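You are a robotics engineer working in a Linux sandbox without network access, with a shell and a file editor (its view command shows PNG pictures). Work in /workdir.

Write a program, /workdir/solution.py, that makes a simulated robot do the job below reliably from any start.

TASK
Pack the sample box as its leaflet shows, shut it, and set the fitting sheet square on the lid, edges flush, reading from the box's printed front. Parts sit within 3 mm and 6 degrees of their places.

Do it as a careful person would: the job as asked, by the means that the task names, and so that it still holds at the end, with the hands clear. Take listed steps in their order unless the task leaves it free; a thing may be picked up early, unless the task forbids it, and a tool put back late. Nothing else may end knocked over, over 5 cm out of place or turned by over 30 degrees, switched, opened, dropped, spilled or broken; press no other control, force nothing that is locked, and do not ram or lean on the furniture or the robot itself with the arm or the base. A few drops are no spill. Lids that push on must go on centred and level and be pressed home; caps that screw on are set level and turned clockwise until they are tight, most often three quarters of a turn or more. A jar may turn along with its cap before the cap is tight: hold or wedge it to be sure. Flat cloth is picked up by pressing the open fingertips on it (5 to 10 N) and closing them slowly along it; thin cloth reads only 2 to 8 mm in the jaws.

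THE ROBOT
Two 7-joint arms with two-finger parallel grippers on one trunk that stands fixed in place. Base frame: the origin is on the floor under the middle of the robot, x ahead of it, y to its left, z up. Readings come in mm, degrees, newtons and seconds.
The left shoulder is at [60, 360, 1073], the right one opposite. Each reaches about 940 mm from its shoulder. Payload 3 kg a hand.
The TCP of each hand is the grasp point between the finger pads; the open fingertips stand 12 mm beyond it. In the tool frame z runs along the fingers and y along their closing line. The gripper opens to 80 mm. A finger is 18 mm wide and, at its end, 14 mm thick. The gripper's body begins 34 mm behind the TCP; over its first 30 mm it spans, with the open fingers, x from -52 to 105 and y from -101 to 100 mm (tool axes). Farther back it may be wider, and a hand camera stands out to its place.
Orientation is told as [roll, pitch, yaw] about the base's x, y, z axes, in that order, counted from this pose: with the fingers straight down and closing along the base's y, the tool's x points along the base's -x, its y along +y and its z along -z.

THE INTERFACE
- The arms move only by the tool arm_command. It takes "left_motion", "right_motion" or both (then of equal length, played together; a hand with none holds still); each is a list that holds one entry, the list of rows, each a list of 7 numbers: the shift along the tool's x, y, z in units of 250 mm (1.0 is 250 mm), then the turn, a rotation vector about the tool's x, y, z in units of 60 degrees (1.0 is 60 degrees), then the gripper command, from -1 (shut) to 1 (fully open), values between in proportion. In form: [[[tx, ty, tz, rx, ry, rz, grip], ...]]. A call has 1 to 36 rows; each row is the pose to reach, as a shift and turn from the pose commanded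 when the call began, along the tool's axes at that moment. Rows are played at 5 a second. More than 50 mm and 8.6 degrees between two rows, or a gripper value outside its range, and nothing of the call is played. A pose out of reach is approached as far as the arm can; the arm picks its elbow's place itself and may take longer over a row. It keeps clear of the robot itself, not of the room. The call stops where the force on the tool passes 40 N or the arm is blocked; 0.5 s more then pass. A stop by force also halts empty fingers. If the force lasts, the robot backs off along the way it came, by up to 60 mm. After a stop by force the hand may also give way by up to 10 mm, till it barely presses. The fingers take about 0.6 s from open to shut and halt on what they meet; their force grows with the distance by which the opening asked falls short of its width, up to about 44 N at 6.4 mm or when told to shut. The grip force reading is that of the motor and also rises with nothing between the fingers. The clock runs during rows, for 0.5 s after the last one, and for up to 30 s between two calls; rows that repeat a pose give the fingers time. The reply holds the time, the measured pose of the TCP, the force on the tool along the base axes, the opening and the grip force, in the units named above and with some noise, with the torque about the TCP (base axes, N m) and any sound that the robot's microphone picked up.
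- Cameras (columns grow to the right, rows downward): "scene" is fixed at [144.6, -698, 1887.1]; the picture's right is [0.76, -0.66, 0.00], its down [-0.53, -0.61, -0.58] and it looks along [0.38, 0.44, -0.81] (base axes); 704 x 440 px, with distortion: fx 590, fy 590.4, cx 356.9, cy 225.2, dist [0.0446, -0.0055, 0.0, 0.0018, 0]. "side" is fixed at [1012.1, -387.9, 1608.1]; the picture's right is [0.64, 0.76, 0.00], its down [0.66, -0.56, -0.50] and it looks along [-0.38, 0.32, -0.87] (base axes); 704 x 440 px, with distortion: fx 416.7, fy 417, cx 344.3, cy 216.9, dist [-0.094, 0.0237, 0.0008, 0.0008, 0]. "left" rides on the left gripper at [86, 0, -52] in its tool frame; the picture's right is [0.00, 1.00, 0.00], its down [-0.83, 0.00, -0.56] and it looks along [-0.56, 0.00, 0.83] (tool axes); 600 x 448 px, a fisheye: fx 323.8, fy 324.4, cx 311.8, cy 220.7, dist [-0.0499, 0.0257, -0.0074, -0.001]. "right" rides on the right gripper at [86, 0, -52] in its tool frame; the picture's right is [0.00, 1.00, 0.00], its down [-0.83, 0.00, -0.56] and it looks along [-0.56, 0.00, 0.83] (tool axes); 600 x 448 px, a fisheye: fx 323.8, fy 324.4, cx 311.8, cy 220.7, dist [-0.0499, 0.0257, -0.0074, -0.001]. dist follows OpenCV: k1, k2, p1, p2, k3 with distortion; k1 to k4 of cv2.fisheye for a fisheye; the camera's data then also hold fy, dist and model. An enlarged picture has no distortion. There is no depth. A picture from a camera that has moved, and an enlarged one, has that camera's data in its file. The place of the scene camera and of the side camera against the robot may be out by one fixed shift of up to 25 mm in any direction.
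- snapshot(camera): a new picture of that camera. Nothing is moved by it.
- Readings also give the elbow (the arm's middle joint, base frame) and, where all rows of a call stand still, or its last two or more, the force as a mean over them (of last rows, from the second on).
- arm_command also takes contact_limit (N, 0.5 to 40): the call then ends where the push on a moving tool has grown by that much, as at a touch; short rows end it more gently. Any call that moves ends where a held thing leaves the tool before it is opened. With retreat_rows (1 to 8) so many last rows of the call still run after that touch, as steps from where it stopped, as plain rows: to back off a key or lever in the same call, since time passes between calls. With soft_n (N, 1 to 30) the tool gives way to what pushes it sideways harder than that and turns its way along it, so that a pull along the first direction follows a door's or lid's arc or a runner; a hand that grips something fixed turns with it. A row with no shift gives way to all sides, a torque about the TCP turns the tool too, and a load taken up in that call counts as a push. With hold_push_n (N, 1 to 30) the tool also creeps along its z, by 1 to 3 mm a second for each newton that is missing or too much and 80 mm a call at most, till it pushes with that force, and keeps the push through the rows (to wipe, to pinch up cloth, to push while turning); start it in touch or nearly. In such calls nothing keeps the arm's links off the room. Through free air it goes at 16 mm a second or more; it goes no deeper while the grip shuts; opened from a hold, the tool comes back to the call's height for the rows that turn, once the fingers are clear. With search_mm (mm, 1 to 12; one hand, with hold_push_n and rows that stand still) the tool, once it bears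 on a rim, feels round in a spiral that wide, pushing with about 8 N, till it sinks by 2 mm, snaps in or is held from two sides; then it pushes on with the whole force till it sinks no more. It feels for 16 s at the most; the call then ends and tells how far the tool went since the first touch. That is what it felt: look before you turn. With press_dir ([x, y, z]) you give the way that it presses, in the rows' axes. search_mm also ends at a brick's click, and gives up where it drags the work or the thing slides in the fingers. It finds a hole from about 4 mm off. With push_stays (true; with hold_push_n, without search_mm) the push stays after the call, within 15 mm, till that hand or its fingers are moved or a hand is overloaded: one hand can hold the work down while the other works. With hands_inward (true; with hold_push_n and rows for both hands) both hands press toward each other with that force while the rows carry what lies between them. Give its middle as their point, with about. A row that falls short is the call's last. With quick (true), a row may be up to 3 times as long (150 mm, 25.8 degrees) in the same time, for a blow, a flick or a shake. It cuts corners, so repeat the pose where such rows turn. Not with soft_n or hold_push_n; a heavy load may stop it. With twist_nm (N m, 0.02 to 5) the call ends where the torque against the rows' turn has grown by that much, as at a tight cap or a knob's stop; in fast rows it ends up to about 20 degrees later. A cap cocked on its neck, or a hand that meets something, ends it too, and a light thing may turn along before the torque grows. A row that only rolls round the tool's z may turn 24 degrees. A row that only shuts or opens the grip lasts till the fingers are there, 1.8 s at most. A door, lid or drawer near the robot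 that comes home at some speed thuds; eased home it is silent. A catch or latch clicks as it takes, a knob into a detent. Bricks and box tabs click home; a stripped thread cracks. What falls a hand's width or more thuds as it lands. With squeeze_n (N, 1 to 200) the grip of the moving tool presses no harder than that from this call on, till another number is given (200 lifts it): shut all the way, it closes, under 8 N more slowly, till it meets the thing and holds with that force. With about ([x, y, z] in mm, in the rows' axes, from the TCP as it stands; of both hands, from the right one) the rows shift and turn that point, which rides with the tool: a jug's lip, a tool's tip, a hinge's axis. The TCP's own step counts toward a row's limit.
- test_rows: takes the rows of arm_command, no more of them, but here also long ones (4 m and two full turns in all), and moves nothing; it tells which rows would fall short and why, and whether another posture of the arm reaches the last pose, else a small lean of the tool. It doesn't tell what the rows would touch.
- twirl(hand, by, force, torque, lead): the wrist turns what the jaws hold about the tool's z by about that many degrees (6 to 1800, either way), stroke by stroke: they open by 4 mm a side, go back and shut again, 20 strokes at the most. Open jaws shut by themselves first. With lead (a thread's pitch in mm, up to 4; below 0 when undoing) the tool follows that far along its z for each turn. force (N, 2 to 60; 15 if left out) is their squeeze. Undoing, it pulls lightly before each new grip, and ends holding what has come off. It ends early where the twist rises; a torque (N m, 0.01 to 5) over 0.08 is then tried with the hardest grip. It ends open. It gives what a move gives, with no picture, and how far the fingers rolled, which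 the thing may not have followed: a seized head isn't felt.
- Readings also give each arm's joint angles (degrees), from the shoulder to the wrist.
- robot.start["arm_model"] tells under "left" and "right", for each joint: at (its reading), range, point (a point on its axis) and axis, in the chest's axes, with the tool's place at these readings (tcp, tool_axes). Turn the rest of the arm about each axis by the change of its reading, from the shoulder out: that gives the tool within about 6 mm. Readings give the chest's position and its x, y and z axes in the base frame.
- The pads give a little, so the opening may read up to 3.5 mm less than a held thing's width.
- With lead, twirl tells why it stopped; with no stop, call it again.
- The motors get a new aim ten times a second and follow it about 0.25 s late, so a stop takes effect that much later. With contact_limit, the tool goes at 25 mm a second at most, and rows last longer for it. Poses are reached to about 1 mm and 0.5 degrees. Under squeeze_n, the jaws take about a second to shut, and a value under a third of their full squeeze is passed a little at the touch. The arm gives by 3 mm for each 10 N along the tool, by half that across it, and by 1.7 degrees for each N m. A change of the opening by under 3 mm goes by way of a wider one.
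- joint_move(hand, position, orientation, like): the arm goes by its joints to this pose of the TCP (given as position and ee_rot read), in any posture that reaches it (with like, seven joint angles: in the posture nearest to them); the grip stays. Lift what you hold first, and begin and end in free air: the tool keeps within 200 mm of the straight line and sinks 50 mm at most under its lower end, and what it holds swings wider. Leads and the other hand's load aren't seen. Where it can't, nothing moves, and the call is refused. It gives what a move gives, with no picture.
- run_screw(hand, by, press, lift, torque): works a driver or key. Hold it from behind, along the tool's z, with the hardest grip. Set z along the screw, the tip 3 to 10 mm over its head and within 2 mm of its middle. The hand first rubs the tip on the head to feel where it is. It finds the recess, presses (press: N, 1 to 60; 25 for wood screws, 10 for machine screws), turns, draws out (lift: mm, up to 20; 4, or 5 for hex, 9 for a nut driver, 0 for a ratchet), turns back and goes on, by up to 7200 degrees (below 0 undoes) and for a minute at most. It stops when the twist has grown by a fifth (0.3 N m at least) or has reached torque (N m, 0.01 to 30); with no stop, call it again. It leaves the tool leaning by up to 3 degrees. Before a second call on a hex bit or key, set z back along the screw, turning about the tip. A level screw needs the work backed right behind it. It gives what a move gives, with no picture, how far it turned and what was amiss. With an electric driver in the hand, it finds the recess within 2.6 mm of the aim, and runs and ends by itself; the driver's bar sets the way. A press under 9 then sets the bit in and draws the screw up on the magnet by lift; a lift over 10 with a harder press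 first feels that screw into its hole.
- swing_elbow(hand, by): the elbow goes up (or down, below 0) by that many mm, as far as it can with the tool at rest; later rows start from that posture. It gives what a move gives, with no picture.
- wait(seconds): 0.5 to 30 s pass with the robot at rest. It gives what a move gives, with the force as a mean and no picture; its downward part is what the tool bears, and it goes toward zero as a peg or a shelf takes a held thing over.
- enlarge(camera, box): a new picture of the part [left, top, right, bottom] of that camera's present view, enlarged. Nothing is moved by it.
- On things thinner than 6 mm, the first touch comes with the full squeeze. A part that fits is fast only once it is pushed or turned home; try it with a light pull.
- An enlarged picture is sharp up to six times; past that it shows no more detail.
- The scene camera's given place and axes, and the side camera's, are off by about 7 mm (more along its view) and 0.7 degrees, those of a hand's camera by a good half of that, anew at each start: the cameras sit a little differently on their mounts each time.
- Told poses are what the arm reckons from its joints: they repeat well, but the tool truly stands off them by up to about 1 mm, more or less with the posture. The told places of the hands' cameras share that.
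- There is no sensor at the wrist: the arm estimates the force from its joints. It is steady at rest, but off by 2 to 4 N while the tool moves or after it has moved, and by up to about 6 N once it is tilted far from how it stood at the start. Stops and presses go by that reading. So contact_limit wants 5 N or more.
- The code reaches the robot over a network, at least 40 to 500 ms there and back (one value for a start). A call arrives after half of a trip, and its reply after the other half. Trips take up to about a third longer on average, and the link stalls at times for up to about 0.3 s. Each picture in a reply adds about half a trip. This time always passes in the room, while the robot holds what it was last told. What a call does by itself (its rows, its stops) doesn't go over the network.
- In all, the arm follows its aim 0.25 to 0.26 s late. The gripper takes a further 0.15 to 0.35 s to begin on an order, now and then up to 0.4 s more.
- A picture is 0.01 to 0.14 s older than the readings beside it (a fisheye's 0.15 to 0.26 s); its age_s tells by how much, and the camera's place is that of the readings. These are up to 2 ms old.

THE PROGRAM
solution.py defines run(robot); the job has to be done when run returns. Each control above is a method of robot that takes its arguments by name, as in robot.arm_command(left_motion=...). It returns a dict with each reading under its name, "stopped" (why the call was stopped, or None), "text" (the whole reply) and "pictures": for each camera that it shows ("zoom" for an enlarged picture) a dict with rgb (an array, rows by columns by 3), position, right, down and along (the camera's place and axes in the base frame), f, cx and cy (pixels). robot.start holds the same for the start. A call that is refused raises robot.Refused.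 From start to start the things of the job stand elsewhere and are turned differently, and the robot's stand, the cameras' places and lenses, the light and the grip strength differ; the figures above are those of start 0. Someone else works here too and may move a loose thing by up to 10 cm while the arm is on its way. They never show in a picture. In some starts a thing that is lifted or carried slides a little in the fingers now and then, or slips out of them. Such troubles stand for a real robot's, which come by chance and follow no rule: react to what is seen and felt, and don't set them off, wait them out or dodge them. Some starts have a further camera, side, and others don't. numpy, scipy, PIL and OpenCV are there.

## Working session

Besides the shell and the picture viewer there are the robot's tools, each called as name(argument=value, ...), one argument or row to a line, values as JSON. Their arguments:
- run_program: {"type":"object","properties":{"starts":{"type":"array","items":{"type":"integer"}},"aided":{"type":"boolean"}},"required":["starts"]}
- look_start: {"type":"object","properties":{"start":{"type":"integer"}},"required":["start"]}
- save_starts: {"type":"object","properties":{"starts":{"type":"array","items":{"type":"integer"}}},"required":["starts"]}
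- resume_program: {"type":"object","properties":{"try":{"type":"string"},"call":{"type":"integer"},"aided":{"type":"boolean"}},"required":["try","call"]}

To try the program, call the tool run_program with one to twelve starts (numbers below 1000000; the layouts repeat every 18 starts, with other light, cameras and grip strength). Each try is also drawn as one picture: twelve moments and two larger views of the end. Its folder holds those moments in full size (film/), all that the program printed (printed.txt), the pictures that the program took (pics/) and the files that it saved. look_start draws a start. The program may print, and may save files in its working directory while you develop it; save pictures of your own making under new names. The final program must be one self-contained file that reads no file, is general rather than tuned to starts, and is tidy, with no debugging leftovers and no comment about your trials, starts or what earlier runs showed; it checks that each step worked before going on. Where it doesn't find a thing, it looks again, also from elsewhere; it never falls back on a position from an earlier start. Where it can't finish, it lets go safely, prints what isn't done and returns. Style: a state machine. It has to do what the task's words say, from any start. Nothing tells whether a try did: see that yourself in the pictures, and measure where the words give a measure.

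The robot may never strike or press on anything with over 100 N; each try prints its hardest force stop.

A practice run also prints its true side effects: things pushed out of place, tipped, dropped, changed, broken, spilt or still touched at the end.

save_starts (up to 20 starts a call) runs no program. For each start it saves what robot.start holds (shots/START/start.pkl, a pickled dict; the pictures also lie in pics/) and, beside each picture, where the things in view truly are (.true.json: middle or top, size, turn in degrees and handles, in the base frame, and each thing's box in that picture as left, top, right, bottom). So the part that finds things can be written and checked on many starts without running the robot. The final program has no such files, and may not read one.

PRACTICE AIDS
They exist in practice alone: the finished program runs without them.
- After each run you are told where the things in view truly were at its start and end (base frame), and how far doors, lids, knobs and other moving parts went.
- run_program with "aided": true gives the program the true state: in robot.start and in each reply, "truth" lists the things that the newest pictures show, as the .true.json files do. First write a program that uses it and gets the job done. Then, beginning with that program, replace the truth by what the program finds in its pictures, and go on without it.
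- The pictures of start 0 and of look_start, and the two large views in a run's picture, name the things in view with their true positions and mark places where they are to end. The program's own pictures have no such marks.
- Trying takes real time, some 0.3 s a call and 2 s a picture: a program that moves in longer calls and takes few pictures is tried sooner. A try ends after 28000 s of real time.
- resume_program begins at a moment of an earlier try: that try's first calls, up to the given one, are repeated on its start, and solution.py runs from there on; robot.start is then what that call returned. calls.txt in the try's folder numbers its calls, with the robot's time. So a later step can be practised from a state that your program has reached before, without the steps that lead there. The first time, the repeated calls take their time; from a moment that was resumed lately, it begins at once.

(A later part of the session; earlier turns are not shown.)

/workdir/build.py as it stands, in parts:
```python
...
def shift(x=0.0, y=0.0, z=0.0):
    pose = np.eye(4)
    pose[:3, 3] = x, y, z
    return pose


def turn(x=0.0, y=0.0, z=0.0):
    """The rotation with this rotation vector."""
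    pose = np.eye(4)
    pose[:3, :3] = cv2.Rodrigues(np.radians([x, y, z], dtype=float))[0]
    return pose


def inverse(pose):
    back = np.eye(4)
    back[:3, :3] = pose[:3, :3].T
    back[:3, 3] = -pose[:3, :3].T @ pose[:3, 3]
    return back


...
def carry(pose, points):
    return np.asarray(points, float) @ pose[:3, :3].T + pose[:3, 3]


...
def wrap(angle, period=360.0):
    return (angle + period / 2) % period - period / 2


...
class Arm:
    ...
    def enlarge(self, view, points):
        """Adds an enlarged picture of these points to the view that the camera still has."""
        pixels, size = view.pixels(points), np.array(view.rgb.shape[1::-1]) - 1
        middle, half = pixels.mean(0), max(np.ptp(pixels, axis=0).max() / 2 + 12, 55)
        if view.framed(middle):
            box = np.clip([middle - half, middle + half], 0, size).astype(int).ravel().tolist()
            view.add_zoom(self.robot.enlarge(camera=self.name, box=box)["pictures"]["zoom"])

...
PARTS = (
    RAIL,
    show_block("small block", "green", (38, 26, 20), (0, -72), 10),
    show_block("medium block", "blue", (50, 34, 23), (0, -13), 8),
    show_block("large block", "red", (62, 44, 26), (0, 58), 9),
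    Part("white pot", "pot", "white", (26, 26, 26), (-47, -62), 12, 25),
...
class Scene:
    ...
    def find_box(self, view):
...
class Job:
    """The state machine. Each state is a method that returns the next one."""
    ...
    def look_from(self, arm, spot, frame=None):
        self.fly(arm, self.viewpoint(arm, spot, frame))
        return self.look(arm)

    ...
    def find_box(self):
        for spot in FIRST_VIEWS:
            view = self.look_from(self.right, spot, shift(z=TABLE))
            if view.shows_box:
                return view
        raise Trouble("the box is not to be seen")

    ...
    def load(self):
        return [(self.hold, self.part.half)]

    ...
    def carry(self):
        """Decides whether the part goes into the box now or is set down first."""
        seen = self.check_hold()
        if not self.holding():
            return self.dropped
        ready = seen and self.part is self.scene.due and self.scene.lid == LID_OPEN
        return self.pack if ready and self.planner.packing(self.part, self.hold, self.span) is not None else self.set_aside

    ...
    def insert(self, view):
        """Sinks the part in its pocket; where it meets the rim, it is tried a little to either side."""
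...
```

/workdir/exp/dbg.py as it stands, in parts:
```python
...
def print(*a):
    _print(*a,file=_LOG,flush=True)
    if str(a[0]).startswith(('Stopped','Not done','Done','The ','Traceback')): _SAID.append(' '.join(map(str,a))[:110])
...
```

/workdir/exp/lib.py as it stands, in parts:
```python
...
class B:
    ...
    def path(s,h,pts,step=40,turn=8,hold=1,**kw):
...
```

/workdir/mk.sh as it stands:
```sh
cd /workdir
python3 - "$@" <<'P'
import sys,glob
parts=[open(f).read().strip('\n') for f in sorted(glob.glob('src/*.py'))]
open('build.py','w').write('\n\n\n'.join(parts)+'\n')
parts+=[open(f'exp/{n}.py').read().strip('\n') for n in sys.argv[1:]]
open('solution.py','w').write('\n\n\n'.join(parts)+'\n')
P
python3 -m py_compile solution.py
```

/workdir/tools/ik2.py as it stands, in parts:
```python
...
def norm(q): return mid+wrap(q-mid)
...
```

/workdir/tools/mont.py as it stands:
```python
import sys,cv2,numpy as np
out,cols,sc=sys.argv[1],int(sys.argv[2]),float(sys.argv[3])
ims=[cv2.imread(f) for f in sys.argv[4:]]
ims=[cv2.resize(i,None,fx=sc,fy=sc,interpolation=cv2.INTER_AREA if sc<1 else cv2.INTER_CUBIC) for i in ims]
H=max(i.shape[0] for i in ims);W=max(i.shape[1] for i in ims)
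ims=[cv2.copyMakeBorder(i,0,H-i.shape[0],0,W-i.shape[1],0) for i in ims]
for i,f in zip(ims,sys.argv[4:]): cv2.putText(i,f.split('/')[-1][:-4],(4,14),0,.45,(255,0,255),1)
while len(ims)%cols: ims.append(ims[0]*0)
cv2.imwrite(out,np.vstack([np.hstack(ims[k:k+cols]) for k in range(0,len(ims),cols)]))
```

run_program(
  starts=[1017,1018,1019,1020,1021,1022,1023,1024,1025,1026,1027,1028],
)

```text
start 1017: the program ran to its end; ended at 714 s after 389 calls; force stops 0; side effects: none; picture: runs/063_start1017/film.png
truly, at the start (base frame, mm): white sample box middle [566.0, 49.0, 759.0], turned -98.0 degrees; sample rail middle [793.0, -226.0, 740.0], turned 123.0 degrees; large show block middle [582.0, -233.0, 743.0], turned -129.0 degrees; medium show block middle [499.0, -233.0, 741.0], turned -157.0 degrees; small show block middle [770.0, -46.0, 740.0], turned -33.0 degrees; yellow grease pot middle [685.0, -278.0, 744.0], turned 114.0 degrees; white cap pot middle [488.0, -102.0, 743.0], turned 99.0 degrees; orange seal pack middle [643.0, -113.0, 742.0], turned -64.0 degrees; fitting sheet middle [680.0, 290.0, 765.0], turned 17.0 degrees; green magnet head middle [634.0, -338.0, 781.0], turned -90.0 degrees; red probe head middle [696.0, -338.0, 775.0], turned -90.0 degrees; blue camera head middle [572.0, -338.0, 779.0], turned -90.0 degrees; tool block middle [665.0, -338.0, 763.0], turned -90.0 degrees; yellow nozzle head middle [758.0, -338.0, 776.0], turned -90.0 degrees; sheet rest middle [680.0, 290.0, 747.0], turned -67.0 degrees; dock post middle [645.0, -428.0, 775.0], turned -94.0 degrees
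truly, at the end (base frame, mm): white sample box middle [570.0, 46.0, 759.0], turned -100.0 degrees; large show block middle [580.0, 103.0, 767.0], turned -99.0 degrees; medium show block middle [567.0, 33.0, 765.0], turned 80.0 degrees; small show block middle [557.0, -25.0, 764.0], turned -100.0 degrees; yellow grease pot middle [533.0, 116.0, 768.0], turned 7.0 degrees; white cap pot middle [512.0, -7.0, 767.0], turned -128.0 degrees; orange seal pack middle [522.0, 54.0, 766.0], turned 80.0 degrees; fitting sheet middle [570.0, 45.0, 791.0], turned -100.0 degrees; blue camera head middle [572.0, -338.0, 779.0], turned -90.0 degrees; green magnet head middle [634.0, -338.0, 781.0], turned -90.0 degrees; dock post middle [645.0, -428.0, 775.0], turned -94.0 degrees; red probe head middle [696.0, -338.0, 775.0], turned -90.0 degrees; tool block middle [665.0, -338.0, 763.0], turned -90.0 degrees
truly, parts that move: sample box lid turns from 0 (shut) to 150 (open) degrees: 150 at the start, -0 to 150 on the way, -0 at the end
Packed the rail.
Packed the small block.
Packed the medium block.
Packed the large block.
Packed the white pot.
Packed the orange pack.
Packed the yellow pot.
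Done.

start 1018: the program ran to its end; ended at 560 s after 334 calls; force stops 0; side effects: none; picture: runs/063_start1018/film.png
truly, at the start (base frame, mm): white sample box middle [596.0, -53.0, 759.0], turned -79.0 degrees; sample rail middle [791.0, -312.0, 740.0], turned -91.0 degrees; large show block middle [691.0, -271.0, 743.0], turned -142.0 degrees; medium show block middle [866.0, -290.0, 741.0], turned -96.0 degrees; small show block middle [597.0, -349.0, 740.0], turned 125.0 degrees; yellow grease pot middle [477.0, -316.0, 744.0], turned -56.0 degrees; white cap pot middle [744.0, -357.0, 743.0], turned -140.0 degrees; orange seal pack middle [585.0, -265.0, 742.0], turned -101.0 degrees; fitting sheet middle [615.0, 190.0, 765.0], turned -17.0 degrees; blue camera head middle [572.0, -438.0, 779.0], turned -90.0 degrees; green magnet head middle [634.0, -438.0, 781.0], turned -90.0 degrees; red probe head middle [696.0, -438.0, 775.0], turned -90.0 degrees; tool block middle [665.0, -438.0, 763.0], turned -90.0 degrees; dock post middle [645.0, -528.0, 775.0], turned -94.0 degrees; sample box lid middle [739.0, -25.0, 827.0], turned to 150.0 degrees (shut 0.0, open 150.0); sheet rest middle [615.0, 190.0, 747.0], turned -101.0 degrees
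truly, at the end (base frame, mm): white sample box middle [599.0, -53.0, 759.0], turned -79.0 degrees; sample rail middle [646.0, -44.0, 764.0], turned 101.0 degrees; large show block middle [588.0, 4.0, 767.0], turned -79.0 degrees; medium show block middle [602.0, -65.0, 765.0], turned 101.0 degrees; small show block middle [614.0, -123.0, 764.0], turned -79.0 degrees; yellow grease pot middle [541.0, 0.0, 768.0], turned 123.0 degrees; white cap pot middle [564.0, -122.0, 767.0], turned 145.0 degrees; orange seal pack middle [551.0, -63.0, 766.0], turned 101.0 degrees; fitting sheet middle [599.0, -53.0, 791.0], turned -79.0 degrees; blue camera head middle [572.0, -438.0, 779.0], turned -90.0 degrees; green magnet head middle [634.0, -438.0, 781.0], turned -90.0 degrees; red probe head middle [696.0, -438.0, 775.0], turned -90.0 degrees; dock post middle [645.0, -528.0, 775.0], turned -94.0 degrees; tool block middle [665.0, -438.0, 763.0], turned -90.0 degrees
truly, parts that move: sample box lid turns from 0 (shut) to 150 (open) degrees: 150 at the start, -0 to 150 on the way, -0 at the end
Packed the rail.
Packed the small block.
Packed the medium block.
Packed the large block.
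Packed the white pot.
Packed the orange pack.
The yellow pot slipped out of the fingers.
Packed the yellow pot.
Done.

start 1019: the program ran to its end; ended at 601 s after 335 calls; force stops 0; side effects: none; picture: runs/063_start1019/film.png
truly, at the start (base frame, mm): white sample box middle [680.0, -100.0, 759.0], turned -90.0 degrees; sample rail middle [887.0, -326.0, 740.0], turned 106.0 degrees; large show block middle [844.0, -188.0, 743.0], turned 173.0 degrees; medium show block middle [589.0, -347.0, 741.0], turned 142.0 degrees; small show block middle [637.0, -421.0, 740.0], turned -40.0 degrees; yellow grease pot middle [747.0, -336.0, 744.0], turned -125.0 degrees; white cap pot middle [602.0, -282.0, 743.0], turned -22.0 degrees; orange seal pack middle [697.0, -260.0, 742.0], turned -13.0 degrees; fitting sheet middle [750.0, 128.0, 765.0], turned -17.0 degrees; sheet rest middle [750.0, 128.0, 747.0], turned -101.0 degrees; sample box lid middle [825.0, -100.0, 827.0], turned to 150.0 degrees (shut 0.0, open 150.0); blue camera head middle [672.0, -488.0, 779.0], turned -90.0 degrees; green magnet head middle [734.0, -488.0, 781.0], turned -90.0 degrees
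truly, at the end (base frame, mm): white sample box middle [683.0, -101.0, 759.0], turned -91.0 degrees; sample rail middle [728.0, -102.0, 764.0], turned 89.0 degrees; large show block middle [684.0, -43.0, 767.0], turned 89.0 degrees; medium show block middle [682.0, -114.0, 765.0], turned -91.0 degrees; small show block middle [682.0, -173.0, 764.0], turned 89.0 degrees; yellow grease pot middle [636.0, -39.0, 768.0], turned 9.0 degrees; white cap pot middle [634.0, -163.0, 767.0], turned 99.0 degrees; orange seal pack middle [634.0, -101.0, 766.0], turned 89.0 degrees; fitting sheet middle [683.0, -102.0, 791.0], turned -91.0 degrees; blue camera head middle [672.0, -488.0, 779.0], turned -90.0 degrees; green magnet head middle [734.0, -488.0, 781.0], turned -90.0 degrees
truly, parts that move: sample box lid turns from 0 (shut) to 150 (open) degrees: 150 at the start, -0 to 150 on the way, -0 at the end
Packed the rail.
Packed the small block.
Packed the medium block.
Packed the large block.
Packed the white pot.
Packed the orange pack.
Packed the yellow pot.
Done.

start 1020: the program ran to its end; ended at 477 s after 261 calls; force stops 0; side effects: none; picture: runs/063_start1020/film.png
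truly, at the start (base frame, mm): white sample box middle [631.0, 101.0, 759.0], turned -91.0 degrees; sample rail middle [791.0, -196.0, 740.0], turned 8.0 degrees; large show block middle [474.0, -37.0, 743.0], turned -151.0 degrees; medium show block middle [656.0, -186.0, 741.0], turned 20.0 degrees; small show block middle [471.0, -143.0, 740.0], turned 117.0 degrees; yellow grease pot middle [643.0, -86.0, 744.0], turned -89.0 degrees; white cap pot middle [512.0, 44.0, 743.0], turned 7.0 degrees; orange seal pack middle [569.0, -101.0, 742.0], turned 142.0 degrees; fitting sheet middle [707.0, 348.0, 765.0], turned 8.0 degrees; green magnet head middle [634.0, -288.0, 781.0], turned -90.0 degrees; red probe head middle [696.0, -288.0, 775.0], turned -90.0 degrees; blue camera head middle [572.0, -288.0, 779.0], turned -90.0 degrees; yellow nozzle head middle [758.0, -288.0, 776.0], turned -90.0 degrees; tool block middle [665.0, -288.0, 763.0], turned -90.0 degrees; dock post middle [645.0, -378.0, 775.0], turned -94.0 degrees; dock post middle [745.0, -378.0, 775.0], turned -85.0 degrees
truly, at the end (base frame, mm): white sample box middle [634.0, 101.0, 759.0], turned -92.0 degrees; sample rail middle [681.0, 99.0, 764.0], turned 89.0 degrees; large show block middle [636.0, 159.0, 767.0], turned -91.0 degrees; medium show block middle [634.0, 87.0, 765.0], turned 88.0 degrees; small show block middle [633.0, 29.0, 764.0], turned 88.0 degrees; yellow grease pot middle [588.0, 164.0, 768.0], turned 12.0 degrees; white cap pot middle [585.0, 40.0, 767.0], turned 7.0 degrees; orange seal pack middle [585.0, 102.0, 766.0], turned -91.0 degrees; fitting sheet middle [635.0, 100.0, 791.0], turned -92.0 degrees; blue camera head middle [572.0, -288.0, 779.0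], turned -90.0 degrees; green magnet head middle [634.0, -288.0, 781.0], turned -90.0 degrees; dock post middle [645.0, -378.0, 775.0], turned -94.0 degrees; red probe head middle [696.0, -288.0, 775.0], turned -90.0 degrees; dock beam middle [560.0, -598.0, 747.0], turned -90.0 degrees; tool block middle [665.0, -288.0, 763.0], turned -90.0 degrees; beam rest middle [560.0, -598.0, 736.0], turned -90.0 degrees
truly, parts that move: sample box lid turns from 0 (shut) to 150 (open) degrees: 150 at the start, -0 to 150 on the way, -0 at the end
Packed the rail.
Packed the small block.
Packed the medium block.
Packed the large block.
Packed the white pot.
Packed the orange pack.
Packed the yellow pot.
Done.

start 1021: the program ran to its end; ended at 755 s after 405 calls; force stops 0; side effects: none; picture: runs/063_start1021/film.png
truly, at the start (base frame, mm): white sample box middle [607.0, 49.0, 759.0], turned -90.0 degrees; sample rail middle [881.0, -265.0, 740.0], turned 42.0 degrees; large show block middle [484.0, -164.0, 743.0], turned 172.0 degrees; medium show block middle [587.0, -228.0, 741.0], turned 165.0 degrees; small show block middle [608.0, -138.0, 740.0], turned -72.0 degrees; yellow grease pot middle [755.0, -26.0, 744.0], turned -23.0 degrees; white cap pot middle [775.0, -193.0, 743.0], turned -119.0 degrees; orange seal pack middle [488.0, -4.0, 742.0], turned -60.0 degrees; fitting sheet middle [705.0, 288.0, 765.0], turned 10.0 degrees; blue camera head middle [572.0, -338.0, 779.0], turned -90.0 degrees; green magnet head middle [634.0, -338.0, 781.0], turned -90.0 degrees; red probe head middle [696.0, -338.0, 775.0], turned -90.0 degrees; tool block middle [665.0, -338.0, 763.0], turned -90.0 degrees; sheet rest middle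 [705.0, 288.0, 747.0], turned -74.0 degrees; dock post middle [645.0, -428.0, 775.0], turned -94.0 degrees; yellow nozzle head middle [758.0, -338.0, 776.0], turned -90.0 degrees
truly, at the end (base frame, mm): white sample box middle [608.0, 43.0, 759.0], turned -90.0 degrees; sample rail middle [655.0, 43.0, 764.0], turned 90.0 degrees; large show block middle [608.0, 100.0, 767.0], turned -90.0 degrees; medium show block middle [608.0, 31.0, 765.0], turned -90.0 degrees; small show block middle [609.0, -30.0, 764.0], turned -90.0 degrees; yellow grease pot middle [561.0, 105.0, 768.0], turned 111.0 degrees; white cap pot middle [561.0, -19.0, 767.0], turned 1.0 degrees; orange seal pack middle [559.0, 43.0, 766.0], turned 91.0 degrees; fitting sheet middle [608.0, 43.0, 791.0], turned -90.0 degrees; blue camera head middle [572.0, -338.0, 779.0], turned -90.0 degrees; green magnet head middle [634.0, -338.0, 781.0], turned -90.0 degrees; dock post middle [645.0, -428.0, 775.0], turned -94.0 degrees; red probe head middle [696.0, -338.0, 775.0], turned -90.0 degrees; tool block middle [665.0, -338.0, 763.0], turned -90.0 degrees
truly, parts that move: sample box lid turns from 0 (shut) to 150 (open) degrees: 150 at the start, -0 to 150 on the way, -0 at the end
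Packed the rail.
Packed the small block.
The medium block slipped out of the fingers.
Packed the medium block.
The large block slipped out of the fingers.
The large block slipped out of the fingers.
Packed the large block.
Packed the white pot.
Packed the orange pack.
Packed the yellow pot.
Done.

start 1022: the program ran to its end; ended at 663 s after 346 calls; force stops 0; side effects: none; picture: runs/063_start1022/film.png
truly, at the start (base frame, mm): white sample box middle [584.0, -34.0, 759.0], turned -88.0 degrees; sample rail middle [782.0, -248.0, 740.0], turned -90.0 degrees; large show block middle [812.0, -92.0, 743.0], turned -71.0 degrees; medium show block middle [564.0, -302.0, 741.0], turned 44.0 degrees; small show block middle [731.0, -247.0, 740.0], turned -43.0 degrees; yellow grease pot middle [723.0, -158.0, 744.0], turned -150.0 degrees; white cap pot middle [522.0, -233.0, 743.0], turned 65.0 degrees; orange seal pack middle [649.0, -242.0, 742.0], turned 27.0 degrees; fitting sheet middle [610.0, 192.0, 765.0], turned -14.0 degrees; sheet rest middle [610.0, 192.0, 747.0], turned -98.0 degrees; blue camera head middle [572.0, -438.0, 779.0], turned -90.0 degrees; green magnet head middle [634.0, -438.0, 781.0], turned -90.0 degrees; red probe head middle [696.0, -438.0, 775.0], turned -90.0 degrees; sample box lid middle [730.0, -28.0, 827.0], turned to 150.0 degrees (shut 0.0, open 150.0); tool block middle [665.0, -438.0, 763.0], turned -90.0 degrees; yellow nozzle head middle [758.0, -438.0, 776.0], turned -90.0 degrees
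truly, at the end (base frame, mm): white sample box middle [588.0, -35.0, 759.0], turned -89.0 degrees; sample rail middle [633.0, -34.0, 764.0], turned -89.0 degrees; large show block middle [586.0, 22.0, 767.0], turned -89.0 degrees; medium show block middle [588.0, -49.0, 765.0], turned 92.0 degrees; small show block middle [590.0, -107.0, 764.0], turned -89.0 degrees; yellow grease pot middle [540.0, 26.0, 768.0], turned -51.0 degrees; white cap pot middle [541.0, -98.0, 767.0], turned -176.0 degrees; orange seal pack middle [539.0, -36.0, 766.0], turned 91.0 degrees; fitting sheet middle [588.0, -36.0, 791.0], turned -89.0 degrees; blue camera head middle [572.0, -438.0, 779.0], turned -90.0 degrees; green magnet head middle [634.0, -438.0, 781.0], turned -90.0 degrees; red probe head middle [696.0, -438.0, 775.0], turned -90.0 degrees; dock post middle [645.0, -528.0, 775.0], turned -94.0 degrees; tool block middle [665.0, -438.0, 763.0], turned -90.0 degrees
truly, parts that move: sample box lid turns from 0 (shut) to 150 (open) degrees: 150 at the start, -0 to 150 on the way, -0 at the end
Packed the rail.
Packed the small block.
Packed the medium block.
Packed the large block.
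Packed the white pot.
Packed the orange pack.
Packed the yellow pot.
Done.

start 1023: the program ran to its end; ended at 616 s after 346 calls; force stops 0; side effects: none; picture: runs/063_start1023/film.png
truly, at the start (base frame, mm): white sample box middle [619.0, 59.0, 759.0], turned -85.0 degrees; sample rail middle [856.0, -119.0, 740.0], turned 132.0 degrees; large show block middle [749.0, -126.0, 743.0], turned -24.0 degrees; medium show block middle [723.0, -239.0, 741.0], turned 56.0 degrees; small show block middle [603.0, -197.0, 740.0], turned 15.0 degrees; yellow grease pot middle [815.0, 55.0, 744.0], turned -7.0 degrees; white cap pot middle [798.0, -233.0, 743.0], turned -112.0 degrees; orange seal pack middle [648.0, -113.0, 742.0], turned 77.0 degrees; fitting sheet middle [715.0, 272.0, 765.0], turned -2.0 degrees; blue camera head middle [622.0, -338.0, 779.0], turned -90.0 degrees; green magnet head middle [684.0, -338.0, 781.0], turned -90.0 degrees; red probe head middle [746.0, -338.0, 775.0], turned -90.0 degrees; tool block middle [715.0, -338.0, 763.0], turned -90.0 degrees; yellow nozzle head middle [808.0, -338.0, 776.0], turned -90.0 degrees; dock post middle [695.0, -428.0, 775.0], turned -94.0 degrees; sample box lid middle [764.0, 72.0, 827.0], turned to 150.0 degrees (shut 0.0, open 150.0)
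truly, at the end (base frame, mm): white sample box middle [621.0, 60.0, 759.0], turned -85.0 degrees; large show block middle [615.0, 117.0, 767.0], turned 96.0 degrees; medium show block middle [622.0, 48.0, 765.0], turned 96.0 degrees; small show block middle [627.0, -11.0, 764.0], turned 95.0 degrees; white cap pot middle [579.0, -6.0, 767.0], turned 144.0 degrees; orange seal pack middle [571.0, 56.0, 766.0], turned -85.0 degrees; fitting sheet middle [621.0, 61.0, 791.0], turned -85.0 degrees; blue camera head middle [622.0, -338.0, 779.0], turned -90.0 degrees; green magnet head middle [684.0, -338.0, 781.0], turned -90.0 degrees; dock post middle [695.0, -428.0, 775.0], turned -94.0 degrees
truly, parts that move: sample box lid turns from 0 (shut) to 150 (open) degrees: 150 at the start, -0 to 150 on the way, -0 at the end
Packed the rail.
Packed the small block.
Packed the medium block.
Packed the large block.
Packed the white pot.
Packed the orange pack.
Packed the yellow pot.
Done.

start 1024: the program ran to its end; ended at 557 s after 282 calls; force stops 0; side effects: none; picture: runs/063_start1024/film.png
truly, at the start (base frame, mm): white sample box middle [628.0, 15.0, 759.0], turned -96.0 degrees; sample rail middle [800.0, -106.0, 740.0], turned 42.0 degrees; large show block middle [482.0, -113.0, 743.0], turned -72.0 degrees; medium show block middle [507.0, -232.0, 741.0], turned 86.0 degrees; small show block middle [639.0, -166.0, 740.0], turned 56.0 degrees; yellow grease pot middle [651.0, -301.0, 744.0], turned -163.0 degrees; white cap pot middle [813.0, -263.0, 743.0], turned 27.0 degrees; orange seal pack middle [561.0, -198.0, 742.0], turned -105.0 degrees; fitting sheet middle [680.0, 250.0, 765.0], turned -11.0 degrees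; blue camera head middle [572.0, -388.0, 779.0], turned -90.0 degrees; green magnet head middle [634.0, -388.0, 781.0], turned -90.0 degrees; red probe head middle [696.0, -388.0, 775.0], turned -90.0 degrees; sheet rest middle [680.0, 250.0, 747.0], turned -95.0 degrees; tool block middle [665.0, -388.0, 763.0], turned -90.0 degrees; yellow nozzle head middle [758.0, -388.0, 776.0], turned -90.0 degrees; sample box lid middle [773.0, 0.0, 827.0], turned to 150.0 degrees (shut 0.0, open 150.0)
truly, at the end (base frame, mm): white sample box middle [632.0, 14.0, 759.0], turned -96.0 degrees; sample rail middle [679.0, 9.0, 764.0], turned 84.0 degrees; large show block middle [639.0, 71.0, 767.0], turned -96.0 degrees; medium show block middle [632.0, 2.0, 765.0], turned 84.0 degrees; small show block middle [626.0, -58.0, 764.0], turned 84.0 degrees; yellow grease pot middle [591.0, 81.0, 768.0], turned 92.0 degrees; white cap pot middle [579.0, -42.0, 767.0], turned 162.0 degrees; orange seal pack middle [584.0, 19.0, 766.0], turned 84.0 degrees; fitting sheet middle [633.0, 13.0, 791.0], turned -96.0 degrees; blue camera head middle [572.0, -388.0, 779.0], turned -90.0 degrees; green magnet head middle [634.0, -388.0, 781.0], turned -90.0 degrees; dock post middle [645.0, -478.0, 775.0], turned -94.0 degrees; red probe head middle [696.0, -388.0, 775.0], turned -90.0 degrees; tool block middle [665.0, -388.0, 763.0], turned -90.0 degrees
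truly, parts that move: sample box lid turns from 0 (shut) to 150 (open) degrees: 150 at the start, -0 to 150 on the way, -0 at the end
Packed the rail.
Packed the small block.
Packed the medium block.
Packed the large block.
Packed the white pot.
Packed the orange pack.
Packed the yellow pot.
Done.

start 1025: the program ran to its end; ended at 546 s after 328 calls; force stops 0; side effects: none; picture: runs/063_start1025/film.png
truly, at the start (base frame, mm): white sample box middle [611.0, 85.0, 759.0], turned -88.0 degrees; sample rail middle [787.0, 6.0, 740.0], turned 20.0 degrees; large show block middle [486.0, 14.0, 743.0], turned 82.0 degrees; medium show block middle [718.0, -114.0, 741.0], turned -32.0 degrees; small show block middle [621.0, -136.0, 740.0], turned 39.0 degrees; yellow grease pot middle [490.0, -92.0, 744.0], turned -91.0 degrees; white cap pot middle [497.0, -195.0, 743.0], turned -63.0 degrees; orange seal pack middle [564.0, -86.0, 742.0], turned -89.0 degrees; fitting sheet middle [716.0, 315.0, 765.0], turned 4.0 degrees; blue camera head middle [572.0, -288.0, 779.0], turned -90.0 degrees; green magnet head middle [634.0, -288.0, 781.0], turned -90.0 degrees; red probe head middle [696.0, -288.0, 775.0], turned -90.0 degrees; sheet rest middle [716.0, 315.0, 747.0], turned -80.0 degrees; tool block middle [665.0, -288.0, 763.0], turned -90.0 degrees; dock post middle [645.0, -378.0, 775.0], turned -94.0 degrees; yellow nozzle head middle [758.0, -288.0, 776.0], turned -90.0 degrees
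truly, at the end (base frame, mm): white sample box middle [609.0, 84.0, 759.0], turned -91.0 degrees; sample rail middle [654.0, 83.0, 764.0], turned -91.0 degrees; large show block middle [610.0, 141.0, 767.0], turned 89.0 degrees; medium show block middle [609.0, 70.0, 765.0], turned -91.0 degrees; small show block middle [609.0, 12.0, 764.0], turned 89.0 degrees; yellow grease pot middle [563.0, 146.0, 768.0], turned 12.0 degrees; white cap pot middle [562.0, 22.0, 767.0], turned 40.0 degrees; orange seal pack middle [560.0, 84.0, 766.0], turned 89.0 degrees; fitting sheet middle [610.0, 84.0, 791.0], turned -91.0 degrees; blue camera head middle [572.0, -288.0, 779.0], turned -90.0 degrees; green magnet head middle [634.0, -288.0, 781.0], turned -90.0 degrees; dock post middle [645.0, -378.0, 775.0], turned -94.0 degrees; red probe head middle [696.0, -288.0, 775.0], turned -90.0 degrees; dock beam middle [560.0, -598.0, 747.0], turned -90.0 degrees; tool block middle [665.0, -288.0, 763.0], turned -90.0 degrees; beam rest middle [560.0, -598.0, 736.0], turned -90.0 degrees
truly, parts that move: sample box lid turns from 0 (shut) to 150 (open) degrees: 150 at the start, -0 to 150 on the way, -0 at the end
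Packed the rail.
Packed the small block.
Packed the medium block.
Packed the large block.
Packed the white pot.
Packed the orange pack.
Packed the yellow pot.
Done.

start 1026: the program ran to its end; ended at 561 s after 331 calls; force stops 0; side effects: none; picture: runs/063_start1026/film.png
truly, at the start (base frame, mm): white sample box middle [624.0, -48.0, 759.0], turned -92.0 degrees; sample rail middle [833.0, -325.0, 740.0], turned 9.0 degrees; large show block middle [724.0, -248.0, 743.0], turned -82.0 degrees; medium show block middle [773.0, -163.0, 741.0], turned -173.0 degrees; small show block middle [485.0, -372.0, 740.0], turned 119.0 degrees; yellow grease pot middle [658.0, -205.0, 744.0], turned -100.0 degrees; white cap pot middle [721.0, -343.0, 743.0], turned -163.0 degrees; orange seal pack middle [568.0, -279.0, 742.0], turned -103.0 degrees; fitting sheet middle [582.0, 154.0, 765.0], turned 1.0 degrees; blue camera head middle [572.0, -438.0, 779.0], turned -90.0 degrees; green magnet head middle [634.0, -438.0, 781.0], turned -90.0 degrees; red probe head middle [696.0, -438.0, 775.0], turned -90.0 degrees; tool block middle [665.0, -438.0, 763.0], turned -90.0 degrees; dock post middle [645.0, -528.0, 775.0], turned -94.0 degrees; sheet rest middle [582.0, 154.0, 747.0], turned -83.0 degrees; yellow nozzle head middle [758.0, -438.0, 776.0], turned -90.0 degrees
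truly, at the end (base frame, mm): white sample box middle [626.0, -54.0, 759.0], turned -93.0 degrees; sample rail middle [673.0, -55.0, 764.0], turned 87.0 degrees; large show block middle [628.0, 4.0, 767.0], turned -93.0 degrees; medium show block middle [626.0, -66.0, 765.0], turned -93.0 degrees; small show block middle [622.0, -127.0, 764.0], turned -93.0 degrees; yellow grease pot middle [582.0, 10.0, 768.0], turned 169.0 degrees; white cap pot middle [576.0, -114.0, 767.0], turned 92.0 degrees; orange seal pack middle [578.0, -51.0, 766.0], turned -93.0 degrees; fitting sheet middle [626.0, -54.0, 791.0], turned -93.0 degrees; blue camera head middle [572.0, -438.0, 779.0], turned -90.0 degrees; green magnet head middle [634.0, -438.0, 781.0], turned -90.0 degrees; red probe head middle [696.0, -438.0, 775.0], turned -90.0 degrees; dock post middle [645.0, -528.0, 775.0], turned -94.0 degrees; tool block middle [665.0, -438.0, 763.0], turned -90.0 degrees
truly, parts that move: sample box lid turns from 0 (shut) to 150 (open) degrees: 150 at the start, -0 to 150 on the way, -0 at the end
Packed the rail.
Packed the small block.
Packed the medium block.
Packed the large block.
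Packed the white pot.
Packed the orange pack.
Packed the yellow pot.
Done.

start 1027: the program ran to its end; ended at 460 s after 266 calls; force stops 0; side effects: none; picture: runs/063_start1027/film.png
truly, at the start (base frame, mm): white sample box middle [684.0, 89.0, 759.0], turned -100.0 degrees; sample rail middle [829.0, -166.0, 740.0], turned 175.0 degrees; large show block middle [767.0, -83.0, 743.0], turned 97.0 degrees; medium show block middle [537.0, -218.0, 741.0], turned -39.0 degrees; small show block middle [673.0, -137.0, 740.0], turned 61.0 degrees; yellow grease pot middle [536.0, -56.0, 744.0], turned 30.0 degrees; white cap pot middle [843.0, -217.0, 743.0], turned 149.0 degrees; orange seal pack middle [620.0, -106.0, 742.0], turned -91.0 degrees; fitting sheet middle [708.0, 332.0, 765.0], turned 11.0 degrees; blue camera head middle [622.0, -288.0, 779.0], turned -90.0 degrees; green magnet head middle [684.0, -288.0, 781.0], turned -90.0 degrees; red probe head middle [746.0, -288.0, 775.0], turned -90.0 degrees; tool block middle [715.0, -288.0, 763.0], turned -90.0 degrees; dock post middle [695.0, -378.0, 775.0], turned -94.0 degrees; yellow nozzle head middle [808.0, -288.0, 776.0], turned -90.0 degrees; dock post middle [795.0, -378.0, 775.0], turned -85.0 degrees
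truly, at the end (base frame, mm): white sample box middle [687.0, 88.0, 759.0], turned -101.0 degrees; sample rail middle [731.0, 79.0, 764.0], turned -101.0 degrees; large show block middle [697.0, 144.0, 767.0], turned 80.0 degrees; medium show block middle [683.0, 75.0, 765.0], turned 79.0 degrees; small show block middle [673.0, 16.0, 764.0], turned 79.0 degrees; yellow grease pot middle [651.0, 158.0, 768.0], turned 119.0 degrees; white cap pot middle [628.0, 35.0, 767.0], turned -151.0 degrees; orange seal pack middle [638.0, 97.0, 766.0], turned 79.0 degrees; fitting sheet middle [686.0, 87.0, 791.0], turned -101.0 degrees; blue camera head middle [622.0, -288.0, 779.0], turned -90.0 degrees; green magnet head middle [684.0, -288.0, 781.0], turned -90.0 degrees; dock post middle [695.0, -378.0, 775.0], turned -94.0 degrees; dock beam middle [610.0, -598.0, 747.0], turned -90.0 degrees
truly, parts that move: sample box lid turns from 0 (shut) to 150 (open) degrees: 150 at the start, -0 to 150 on the way, -0 at the end
Packed the rail.
Packed the small block.
Packed the medium block.
Packed the large block.
Packed the white pot.
Packed the orange pack.
Packed the yellow pot.
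Done.

start 1028: the program ran to its end; ended at 632 s after 325 calls; force stops 0; side effects: none; picture: runs/063_start1028/film.png
truly, at the start (base frame, mm): white sample box middle [643.0, -8.0, 759.0], turned -98.0 degrees; sample rail middle [800.0, -215.0, 740.0], turned -48.0 degrees; large show block middle [669.0, -236.0, 743.0], turned -90.0 degrees; medium show block middle [574.0, -249.0, 741.0], turned 75.0 degrees; small show block middle [673.0, -314.0, 740.0], turned -111.0 degrees; yellow grease pot middle [486.0, 23.0, 744.0], turned 130.0 degrees; white cap pot middle [467.0, -138.0, 743.0], turned -177.0 degrees; orange seal pack middle [563.0, -176.0, 742.0], turned -110.0 degrees; fitting sheet middle [708.0, 239.0, 765.0], turned -26.0 degrees; blue camera head middle [572.0, -388.0, 779.0], turned -90.0 degrees; green magnet head middle [634.0, -388.0, 781.0], turned -90.0 degrees; red probe head middle [696.0, -388.0, 775.0], turned -90.0 degrees; tool block middle [665.0, -388.0, 763.0], turned -90.0 degrees; dock post middle [645.0, -478.0, 775.0], turned -94.0 degrees; sheet rest middle [708.0, 239.0, 747.0], turned -110.0 degrees; yellow nozzle head middle [758.0, -388.0, 776.0], turned -90.0 degrees
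truly, at the end (base frame, mm): white sample box middle [643.0, -8.0, 759.0], turned -97.0 degrees; sample rail middle [688.0, -13.0, 764.0], turned -97.0 degrees; large show block middle [650.0, 50.0, 767.0], turned -98.0 degrees; medium show block middle [642.0, -21.0, 765.0], turned -98.0 degrees; small show block middle [633.0, -78.0, 764.0], turned 83.0 degrees; yellow grease pot middle [603.0, 60.0, 768.0], turned -140.0 degrees; white cap pot middle [587.0, -63.0, 767.0], turned -71.0 degrees; orange seal pack middle [594.0, -1.0, 766.0], turned 83.0 degrees; fitting sheet middle [644.0, -9.0, 791.0], turned -97.0 degrees; blue camera head middle [572.0, -388.0, 779.0], turned -90.0 degrees; green magnet head middle [634.0, -388.0, 781.0], turned -90.0 degrees; dock post middle [645.0, -478.0, 775.0], turned -94.0 degrees; red probe head middle [696.0, -388.0, 775.0], turned -90.0 degrees; tool block middle [665.0, -388.0, 763.0], turned -90.0 degrees
truly, parts that move: sample box lid turns from 0 (shut) to 150 (open) degrees: 150 at the start, -0 to 150 on the way, -0 at the end
Packed the rail.
Packed the small block.
Packed the medium block.
The large block slipped out of the fingers.
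Packed the large block.
Packed the white pot.
Packed the orange pack.
Packed the yellow pot.
Done.
```

```bash
cd /workdir && ls runs/063_start1023 runs/063_start1023/film | head -50; ls runs/063_start1023/pics | tail -30 | tr '\n' ' '
cat > /tmp/meas.py <<'E'
import sys; sys.path.insert(0,'/workdir')
from build import *
# box; rail, large, medium, small, yellow, white, pack; sheet (x,y,yaw)
D={1017:[(570,46,-100),None,(580,103,-99),(567,33,80),(557,-25,-100),(533,116),(512,-7),(522,54,80),(570,45,-100)],
1018:[(599,-53,-79),(646,-44,101),(588,4,-79),(602,-65,101),(614,-123,-79),(541,0),(564,-122),(551,-63,101),(599,-53,-79)],
1019:[(683,-101,-91),(728,-102,89),(684,-43,89),(682,-114,-91),(682,-173,89),(636,-39),(634,-163),(634,-101,89),(683,-102,-91)],
1020:[(634,101,-92),(681,99,89),(636,159,-91),(634,87,88),(633,29,88),(588,164),(585,40),(585,102,-91),(635,100,-92)],
1021:[(608,43,-90),(655,43,90),(608,100,-90),(608,31,-90),(609,-30,-90),(561,105),(561,-19),(559,43,91),(608,43,-90)],
1022:[(588,-35,-89),(633,-34,-89),(586,22,-89),(588,-49,92),(590,-107,-89),(540,26),(541,-98),(539,-36,91),(588,-36,-89)],
1023:[(621,60,-85),None,(615,117,96),(622,48,96),(627,-11,95),None,(579,-6),(571,56,-85),(621,61,-85)],
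1024:[(632,14,-96),(679,9,84),(639,71,-96),(632,2,84),(626,-58,84),(591,81),(579,-42),(584,19,84),(633,13,-96)],
1025:[(609,84,-91),(654,83,-91),(610,141,89),(609,70,-91),(609,12,89),(563,146),(562,22),(560,84,89),(610,84,-91)],
1026:[(626,-54,-93),(673,-55,87),(628,4,-93),(626,-66,-93),(622,-127,-93),(582,10),(576,-114),(578,-51,-93),(626,-54,-93)],
1027:[(687,88,-101),(731,79,-101),(697,144,80),(683,75,79),(673,16,79),(651,158),(628,35),(638,97,79),(686,87,-101)],
1028:[(643,-8,-97),(688,-13,-97),(650,50,-98),(642,-21,-98),(633,-78,83),(603,60),(587,-63),(594,-1,83),(644,-9,-97)]}
N={p.name:p for p in PARTS}; order=[N[k] for k in ('rail','large block','medium block','small block','yellow pot','white pot','orange pack')]
def show(D):
  for s,(b,*ps,sh) in D.items():
    box=shift(*b[:2])@turn(z=b[2]+90); out=[]
    for p,q in zip(order,ps):
        out.append('   -   ' if q is None else f"{np.linalg.norm(carry(inverse(box),(*q[:2],0))[:2]-p.pocket):.1f}/{abs(wrap(q[2]-b[2],180)) if len(q)>2 else 0:.0f}°".rjust(7))
    print(s,*out,'| sheet',f"{np.hypot(sh[0]-b[0],sh[1]-b[1]):.1f}/{abs(wrap(sh[2]-b[2])):.0f}°")
if __name__=='__main__': show(D)
E
echo; python3 /tmp/meas.py
```

```text
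runs/063_start1023:
calls.txt
film
film.png
pics
printed.txt
solution.py

runs/063_start1023/film:
00_0s.png
01_26s.png
02_58s.png
03_91s.png
04_120s.png
05_154s.png
06_196s.png
07_251s.png
08_313s.png
09_416s.png
10_517s.png
11_616s.png
302_right.json 302_right.png 305_right.json 305_right.png 310_left.json 310_left.png 312_left.json 312_left.png 321_left.json 321_left.png 327_left.json 327_left.png 329_left.json 329_left.png 331_left.json 331_left.png 337_left.json 337_left.png 352_left.json 352_left.png 363_left.json 363_left.png 366_left.json 366_left.png 368_left.json 368_left.png 378_left.json 378_left.png 389_left.json 389_left.png 
1017    -     0.1/1°  0.8/0°  0.5/0°  1.7/0°  1.0/0°  0.6/0° | sheet 1.0/0°
1018  1.9/0°  0.1/0°  0.9/0°  1.4/0°  1.1/0°  1.1/0°  0.7/0° | sheet 0.0/0°
1019  1.0/0°  0.0/0°  0.8/0°  0.3/0°  1.4/0°  1.2/0°  0.9/0° | sheet 1.0/0°
1020  1.1/1°  0.0/1°  1.1/0°  1.5/0°  1.3/0°  0.7/0°  0.7/1° | sheet 1.4/0°
1021  1.0/0°  1.0/0°  1.0/0°  1.4/0°  0.0/0°  0.0/0°  0.0/1° | sheet 0.0/0°
1022  1.0/0°  1.4/0°  1.0/1°  0.7/0°  0.2/0°  1.1/0°  0.1/0° | sheet 1.0/0°
1023    -     1.2/1°  1.0/1°  0.8/0°    -     0.6/0°  1.2/0° | sheet 1.0/0°
1024  1.3/0°  1.2/0°  1.6/0°  1.6/0°  0.9/0°  0.8/0°  0.7/0° | sheet 1.4/0°
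1025  1.0/0°  1.0/0°  1.0/0°  1.3/0°  0.8/0°  1.4/0°  0.9/0° | sheet 1.0/0°
1026  1.8/0°  1.0/0°  1.2/0°  1.1/0°  0.5/0°  0.6/0°  1.0/0° | sheet 0.0/0°
1027  1.2/0°  1.4/1°  1.5/0°  1.3/0°  1.7/0°  1.5/0°  1.0/0° | sheet 1.4/0°
1028  0.9/0°  0.4/1°  0.6/1°  1.9/0°  1.2/0°  2.0/0°  1.1/0° | sheet 1.4/0°
```

```bash
cd /workdir && rm -f /tmp/a.png; F=""; for s in 1017 1023 1021 1028; do F="$F $(ls runs/063_start$s/pics/*_right.png | tail -1)"; done; echo $F; python3 tools/mont.py /tmp/a.png 2 1 $F
```

```text
runs/063_start1017/pics/361_right.png runs/063_start1023/pics/305_right.png runs/063_start1021/pics/368_right.png runs/063_start1028/pics/293_right.png
```

View /tmp/a.png

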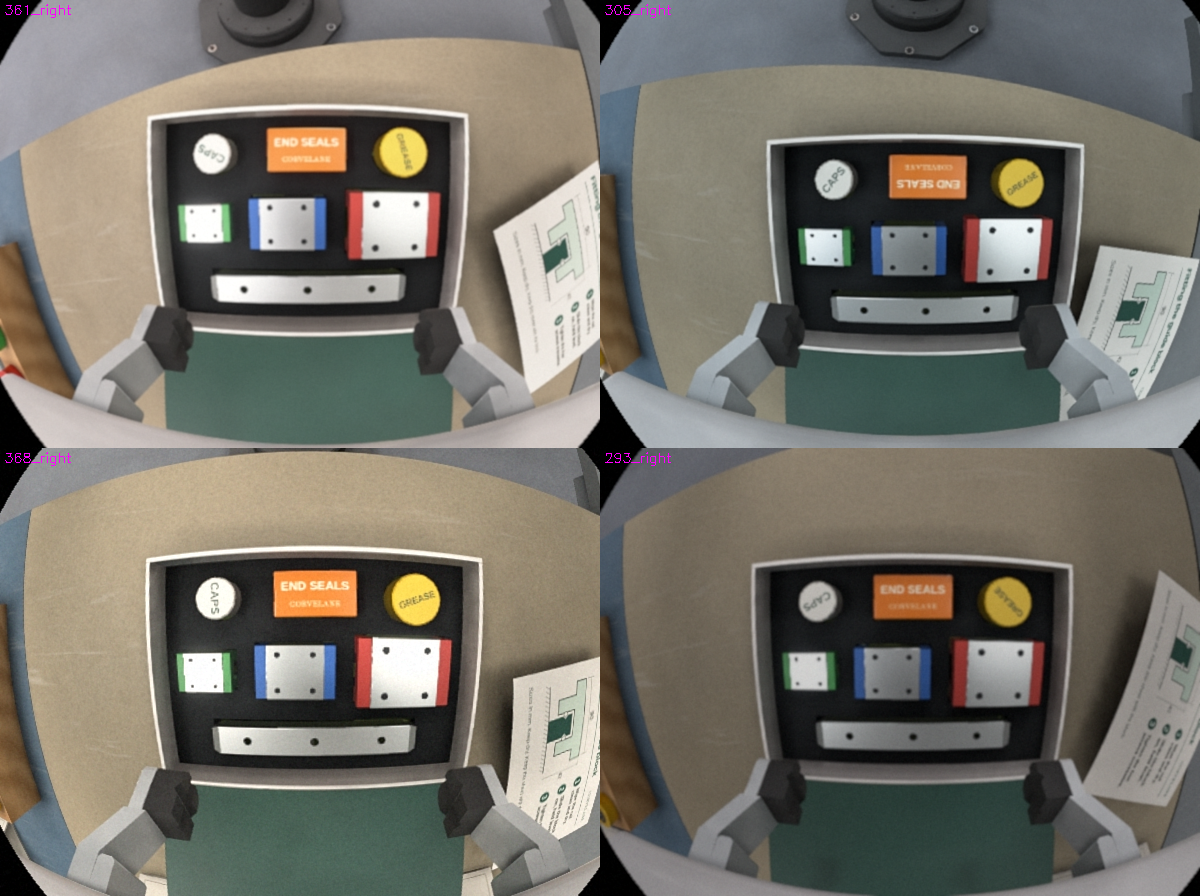

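```bash
cd /workdir; ls pics | head -30; python3 - <<'E'
import json,glob
for f in sorted(glob.glob('/workdir/shots/0/pics/*.true.json'))[:1]:
    t=json.load(open(f)); t=t if isinstance(t,list) else t.get('things',t)
    for x in t:
        if 'pack' in str(x) or 'leaflet' in str(x): print(str(x)[:500])
E
```

```text
{'name': 'orange seal pack', 'centre': [568.0, -279.0, 742.0], 'size': [50.0, 28.0, 24.0], 'yaw': -103.0, 'tilt': 0, 'foot_top_z': [730.0, 754.0], 'box': [66, 173, 103, 206]}
```

```bash
cd /workdir && ls runs/063_start1020/pics/*.png | head -14 | tr '\n' ' '; python3 - <<'E'
import cv2,glob,numpy as np
a=cv2.imread('/workdir/start0/pics/000_scene.png'); b=cv2.imread('/workdir/start0/pics/000_side.png'); print(a.shape,b.shape)
import os
if os.path.exists('/tmp/a.png'): os.remove('/tmp/a.png')
cv2.imwrite('/tmp/a.png',np.hstack([a,b]))
E
grep -rl "zoom" runs/00[1-3]*/pics 2>/dev/null | head; ls runs/001*/pics | head -30
```

```text
runs/063_start1020/pics/000_left.png runs/063_start1020/pics/000_right.png runs/063_start1020/pics/000_scene.png runs/063_start1020/pics/000_side.png runs/063_start1020/pics/003_right.png runs/063_start1020/pics/006_right.png runs/063_start1020/pics/008_right.png runs/063_start1020/pics/011_right.png runs/063_start1020/pics/013_right.png runs/063_start1020/pics/016_right.png runs/063_start1020/pics/020_left.png runs/063_start1020/pics/023_left.png runs/063_start1020/pics/025_left.png runs/063_start1020/pics/028_left.png (440, 704, 3) (440, 704, 3)ls: cannot access 'runs/001*/pics': No such file or directory
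```

View /tmp/a.png

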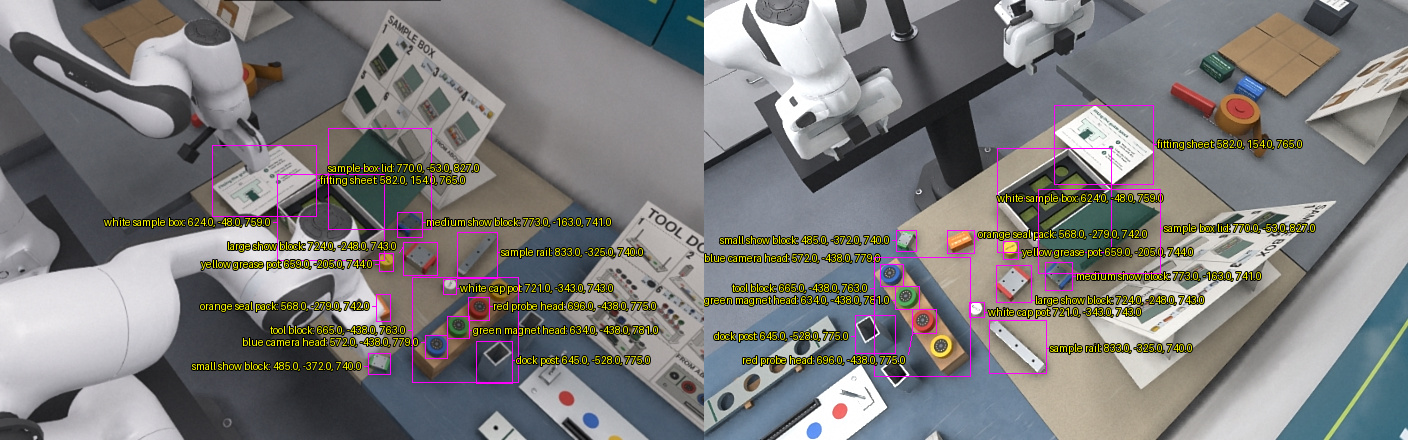

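```bash
cd /workdir && ls runs | head -12; find /workdir /tmp -iname "*leaf*" -o -iname "*zoom*.png" 2>/dev/null | grep -v "/proc" | head -20; ls exp
```

```text
002_start0
003_start0
004_start0
005_start0
006_start0
007_start0
008_start1
008_start11
009_start1
009_start10
009_start13
009_start16
/workdir/runs/062_start243/pics/051_zoom.png
/workdir/runs/062_start243/pics/060_zoom.png
/workdir/runs/062_start243/pics/055_zoom.png
/workdir/runs/062_start243/pics/128_zoom.png
/workdir/runs/062_start243/pics/066_zoom.png
/workdir/runs/062_start243/pics/205_zoom.png
/workdir/runs/063_start1021/pics/184_zoom.png
/workdir/runs/063_start1021/pics/143_zoom.png
/workdir/runs/063_start1021/pics/214_zoom.png
/workdir/runs/063_start1021/pics/206_zoom.png
/workdir/runs/063_start1021/pics/210_zoom.png
/workdir/runs/063_start1021/pics/202_zoom.png
/workdir/runs/063_start1021/pics/341_zoom.png
/workdir/runs/057_start8/pics/252_zoom.png
/workdir/runs/057_start8/pics/199_zoom.png
/workdir/runs/057_start8/pics/150_zoom.png
/workdir/runs/057_start8/pics/328_zoom.png
/workdir/runs/057_start8/pics/097_zoom.png
/workdir/runs/057_start8/pics/092_zoom.png
/workdir/runs/057_start8/pics/256_zoom.png
allzoom.py
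back.py
dbg.py
drop.py
dropbox.py
droppocket.py
e1.py
e2.py
e3.py
e4.py
e5.py
e6.py
e7.py
flip1.py
forcedrag.py
lib.py
nosearch.py
rail.py
railonly.py
reach.py
sheet.py
some.py
upset.py
```

```bash
cd /workdir && cat > exp/leaf.py <<'E'
def run(robot):
    j=Job(robot); j.find_box()
    j.look_from(j.right,(60,-60,400,170,45))
    p=robot.snapshot(camera='right')['pictures']['right']; cv2.imwrite('full.png',p['rgb'][:,:,::-1])
    for i,b in enumerate(([340,5,510,185],[440,90,510,160],[430,130,510,200])):
        cv2.imwrite(f's{i}.png',robot.enlarge(camera='scene',box=b)['pictures']['zoom']['rgb'][:,:,::-1])
    for i,b in enumerate(([100,20,320,190],[280,20,500,190],[100,150,320,320],[280,150,500,320])):
        cv2.imwrite(f'h{i}.png',robot.enlarge(camera='right',box=b)['pictures']['zoom']['rgb'][:,:,::-1])
E
sh mk.sh leaf
```

```text
(no output)
```

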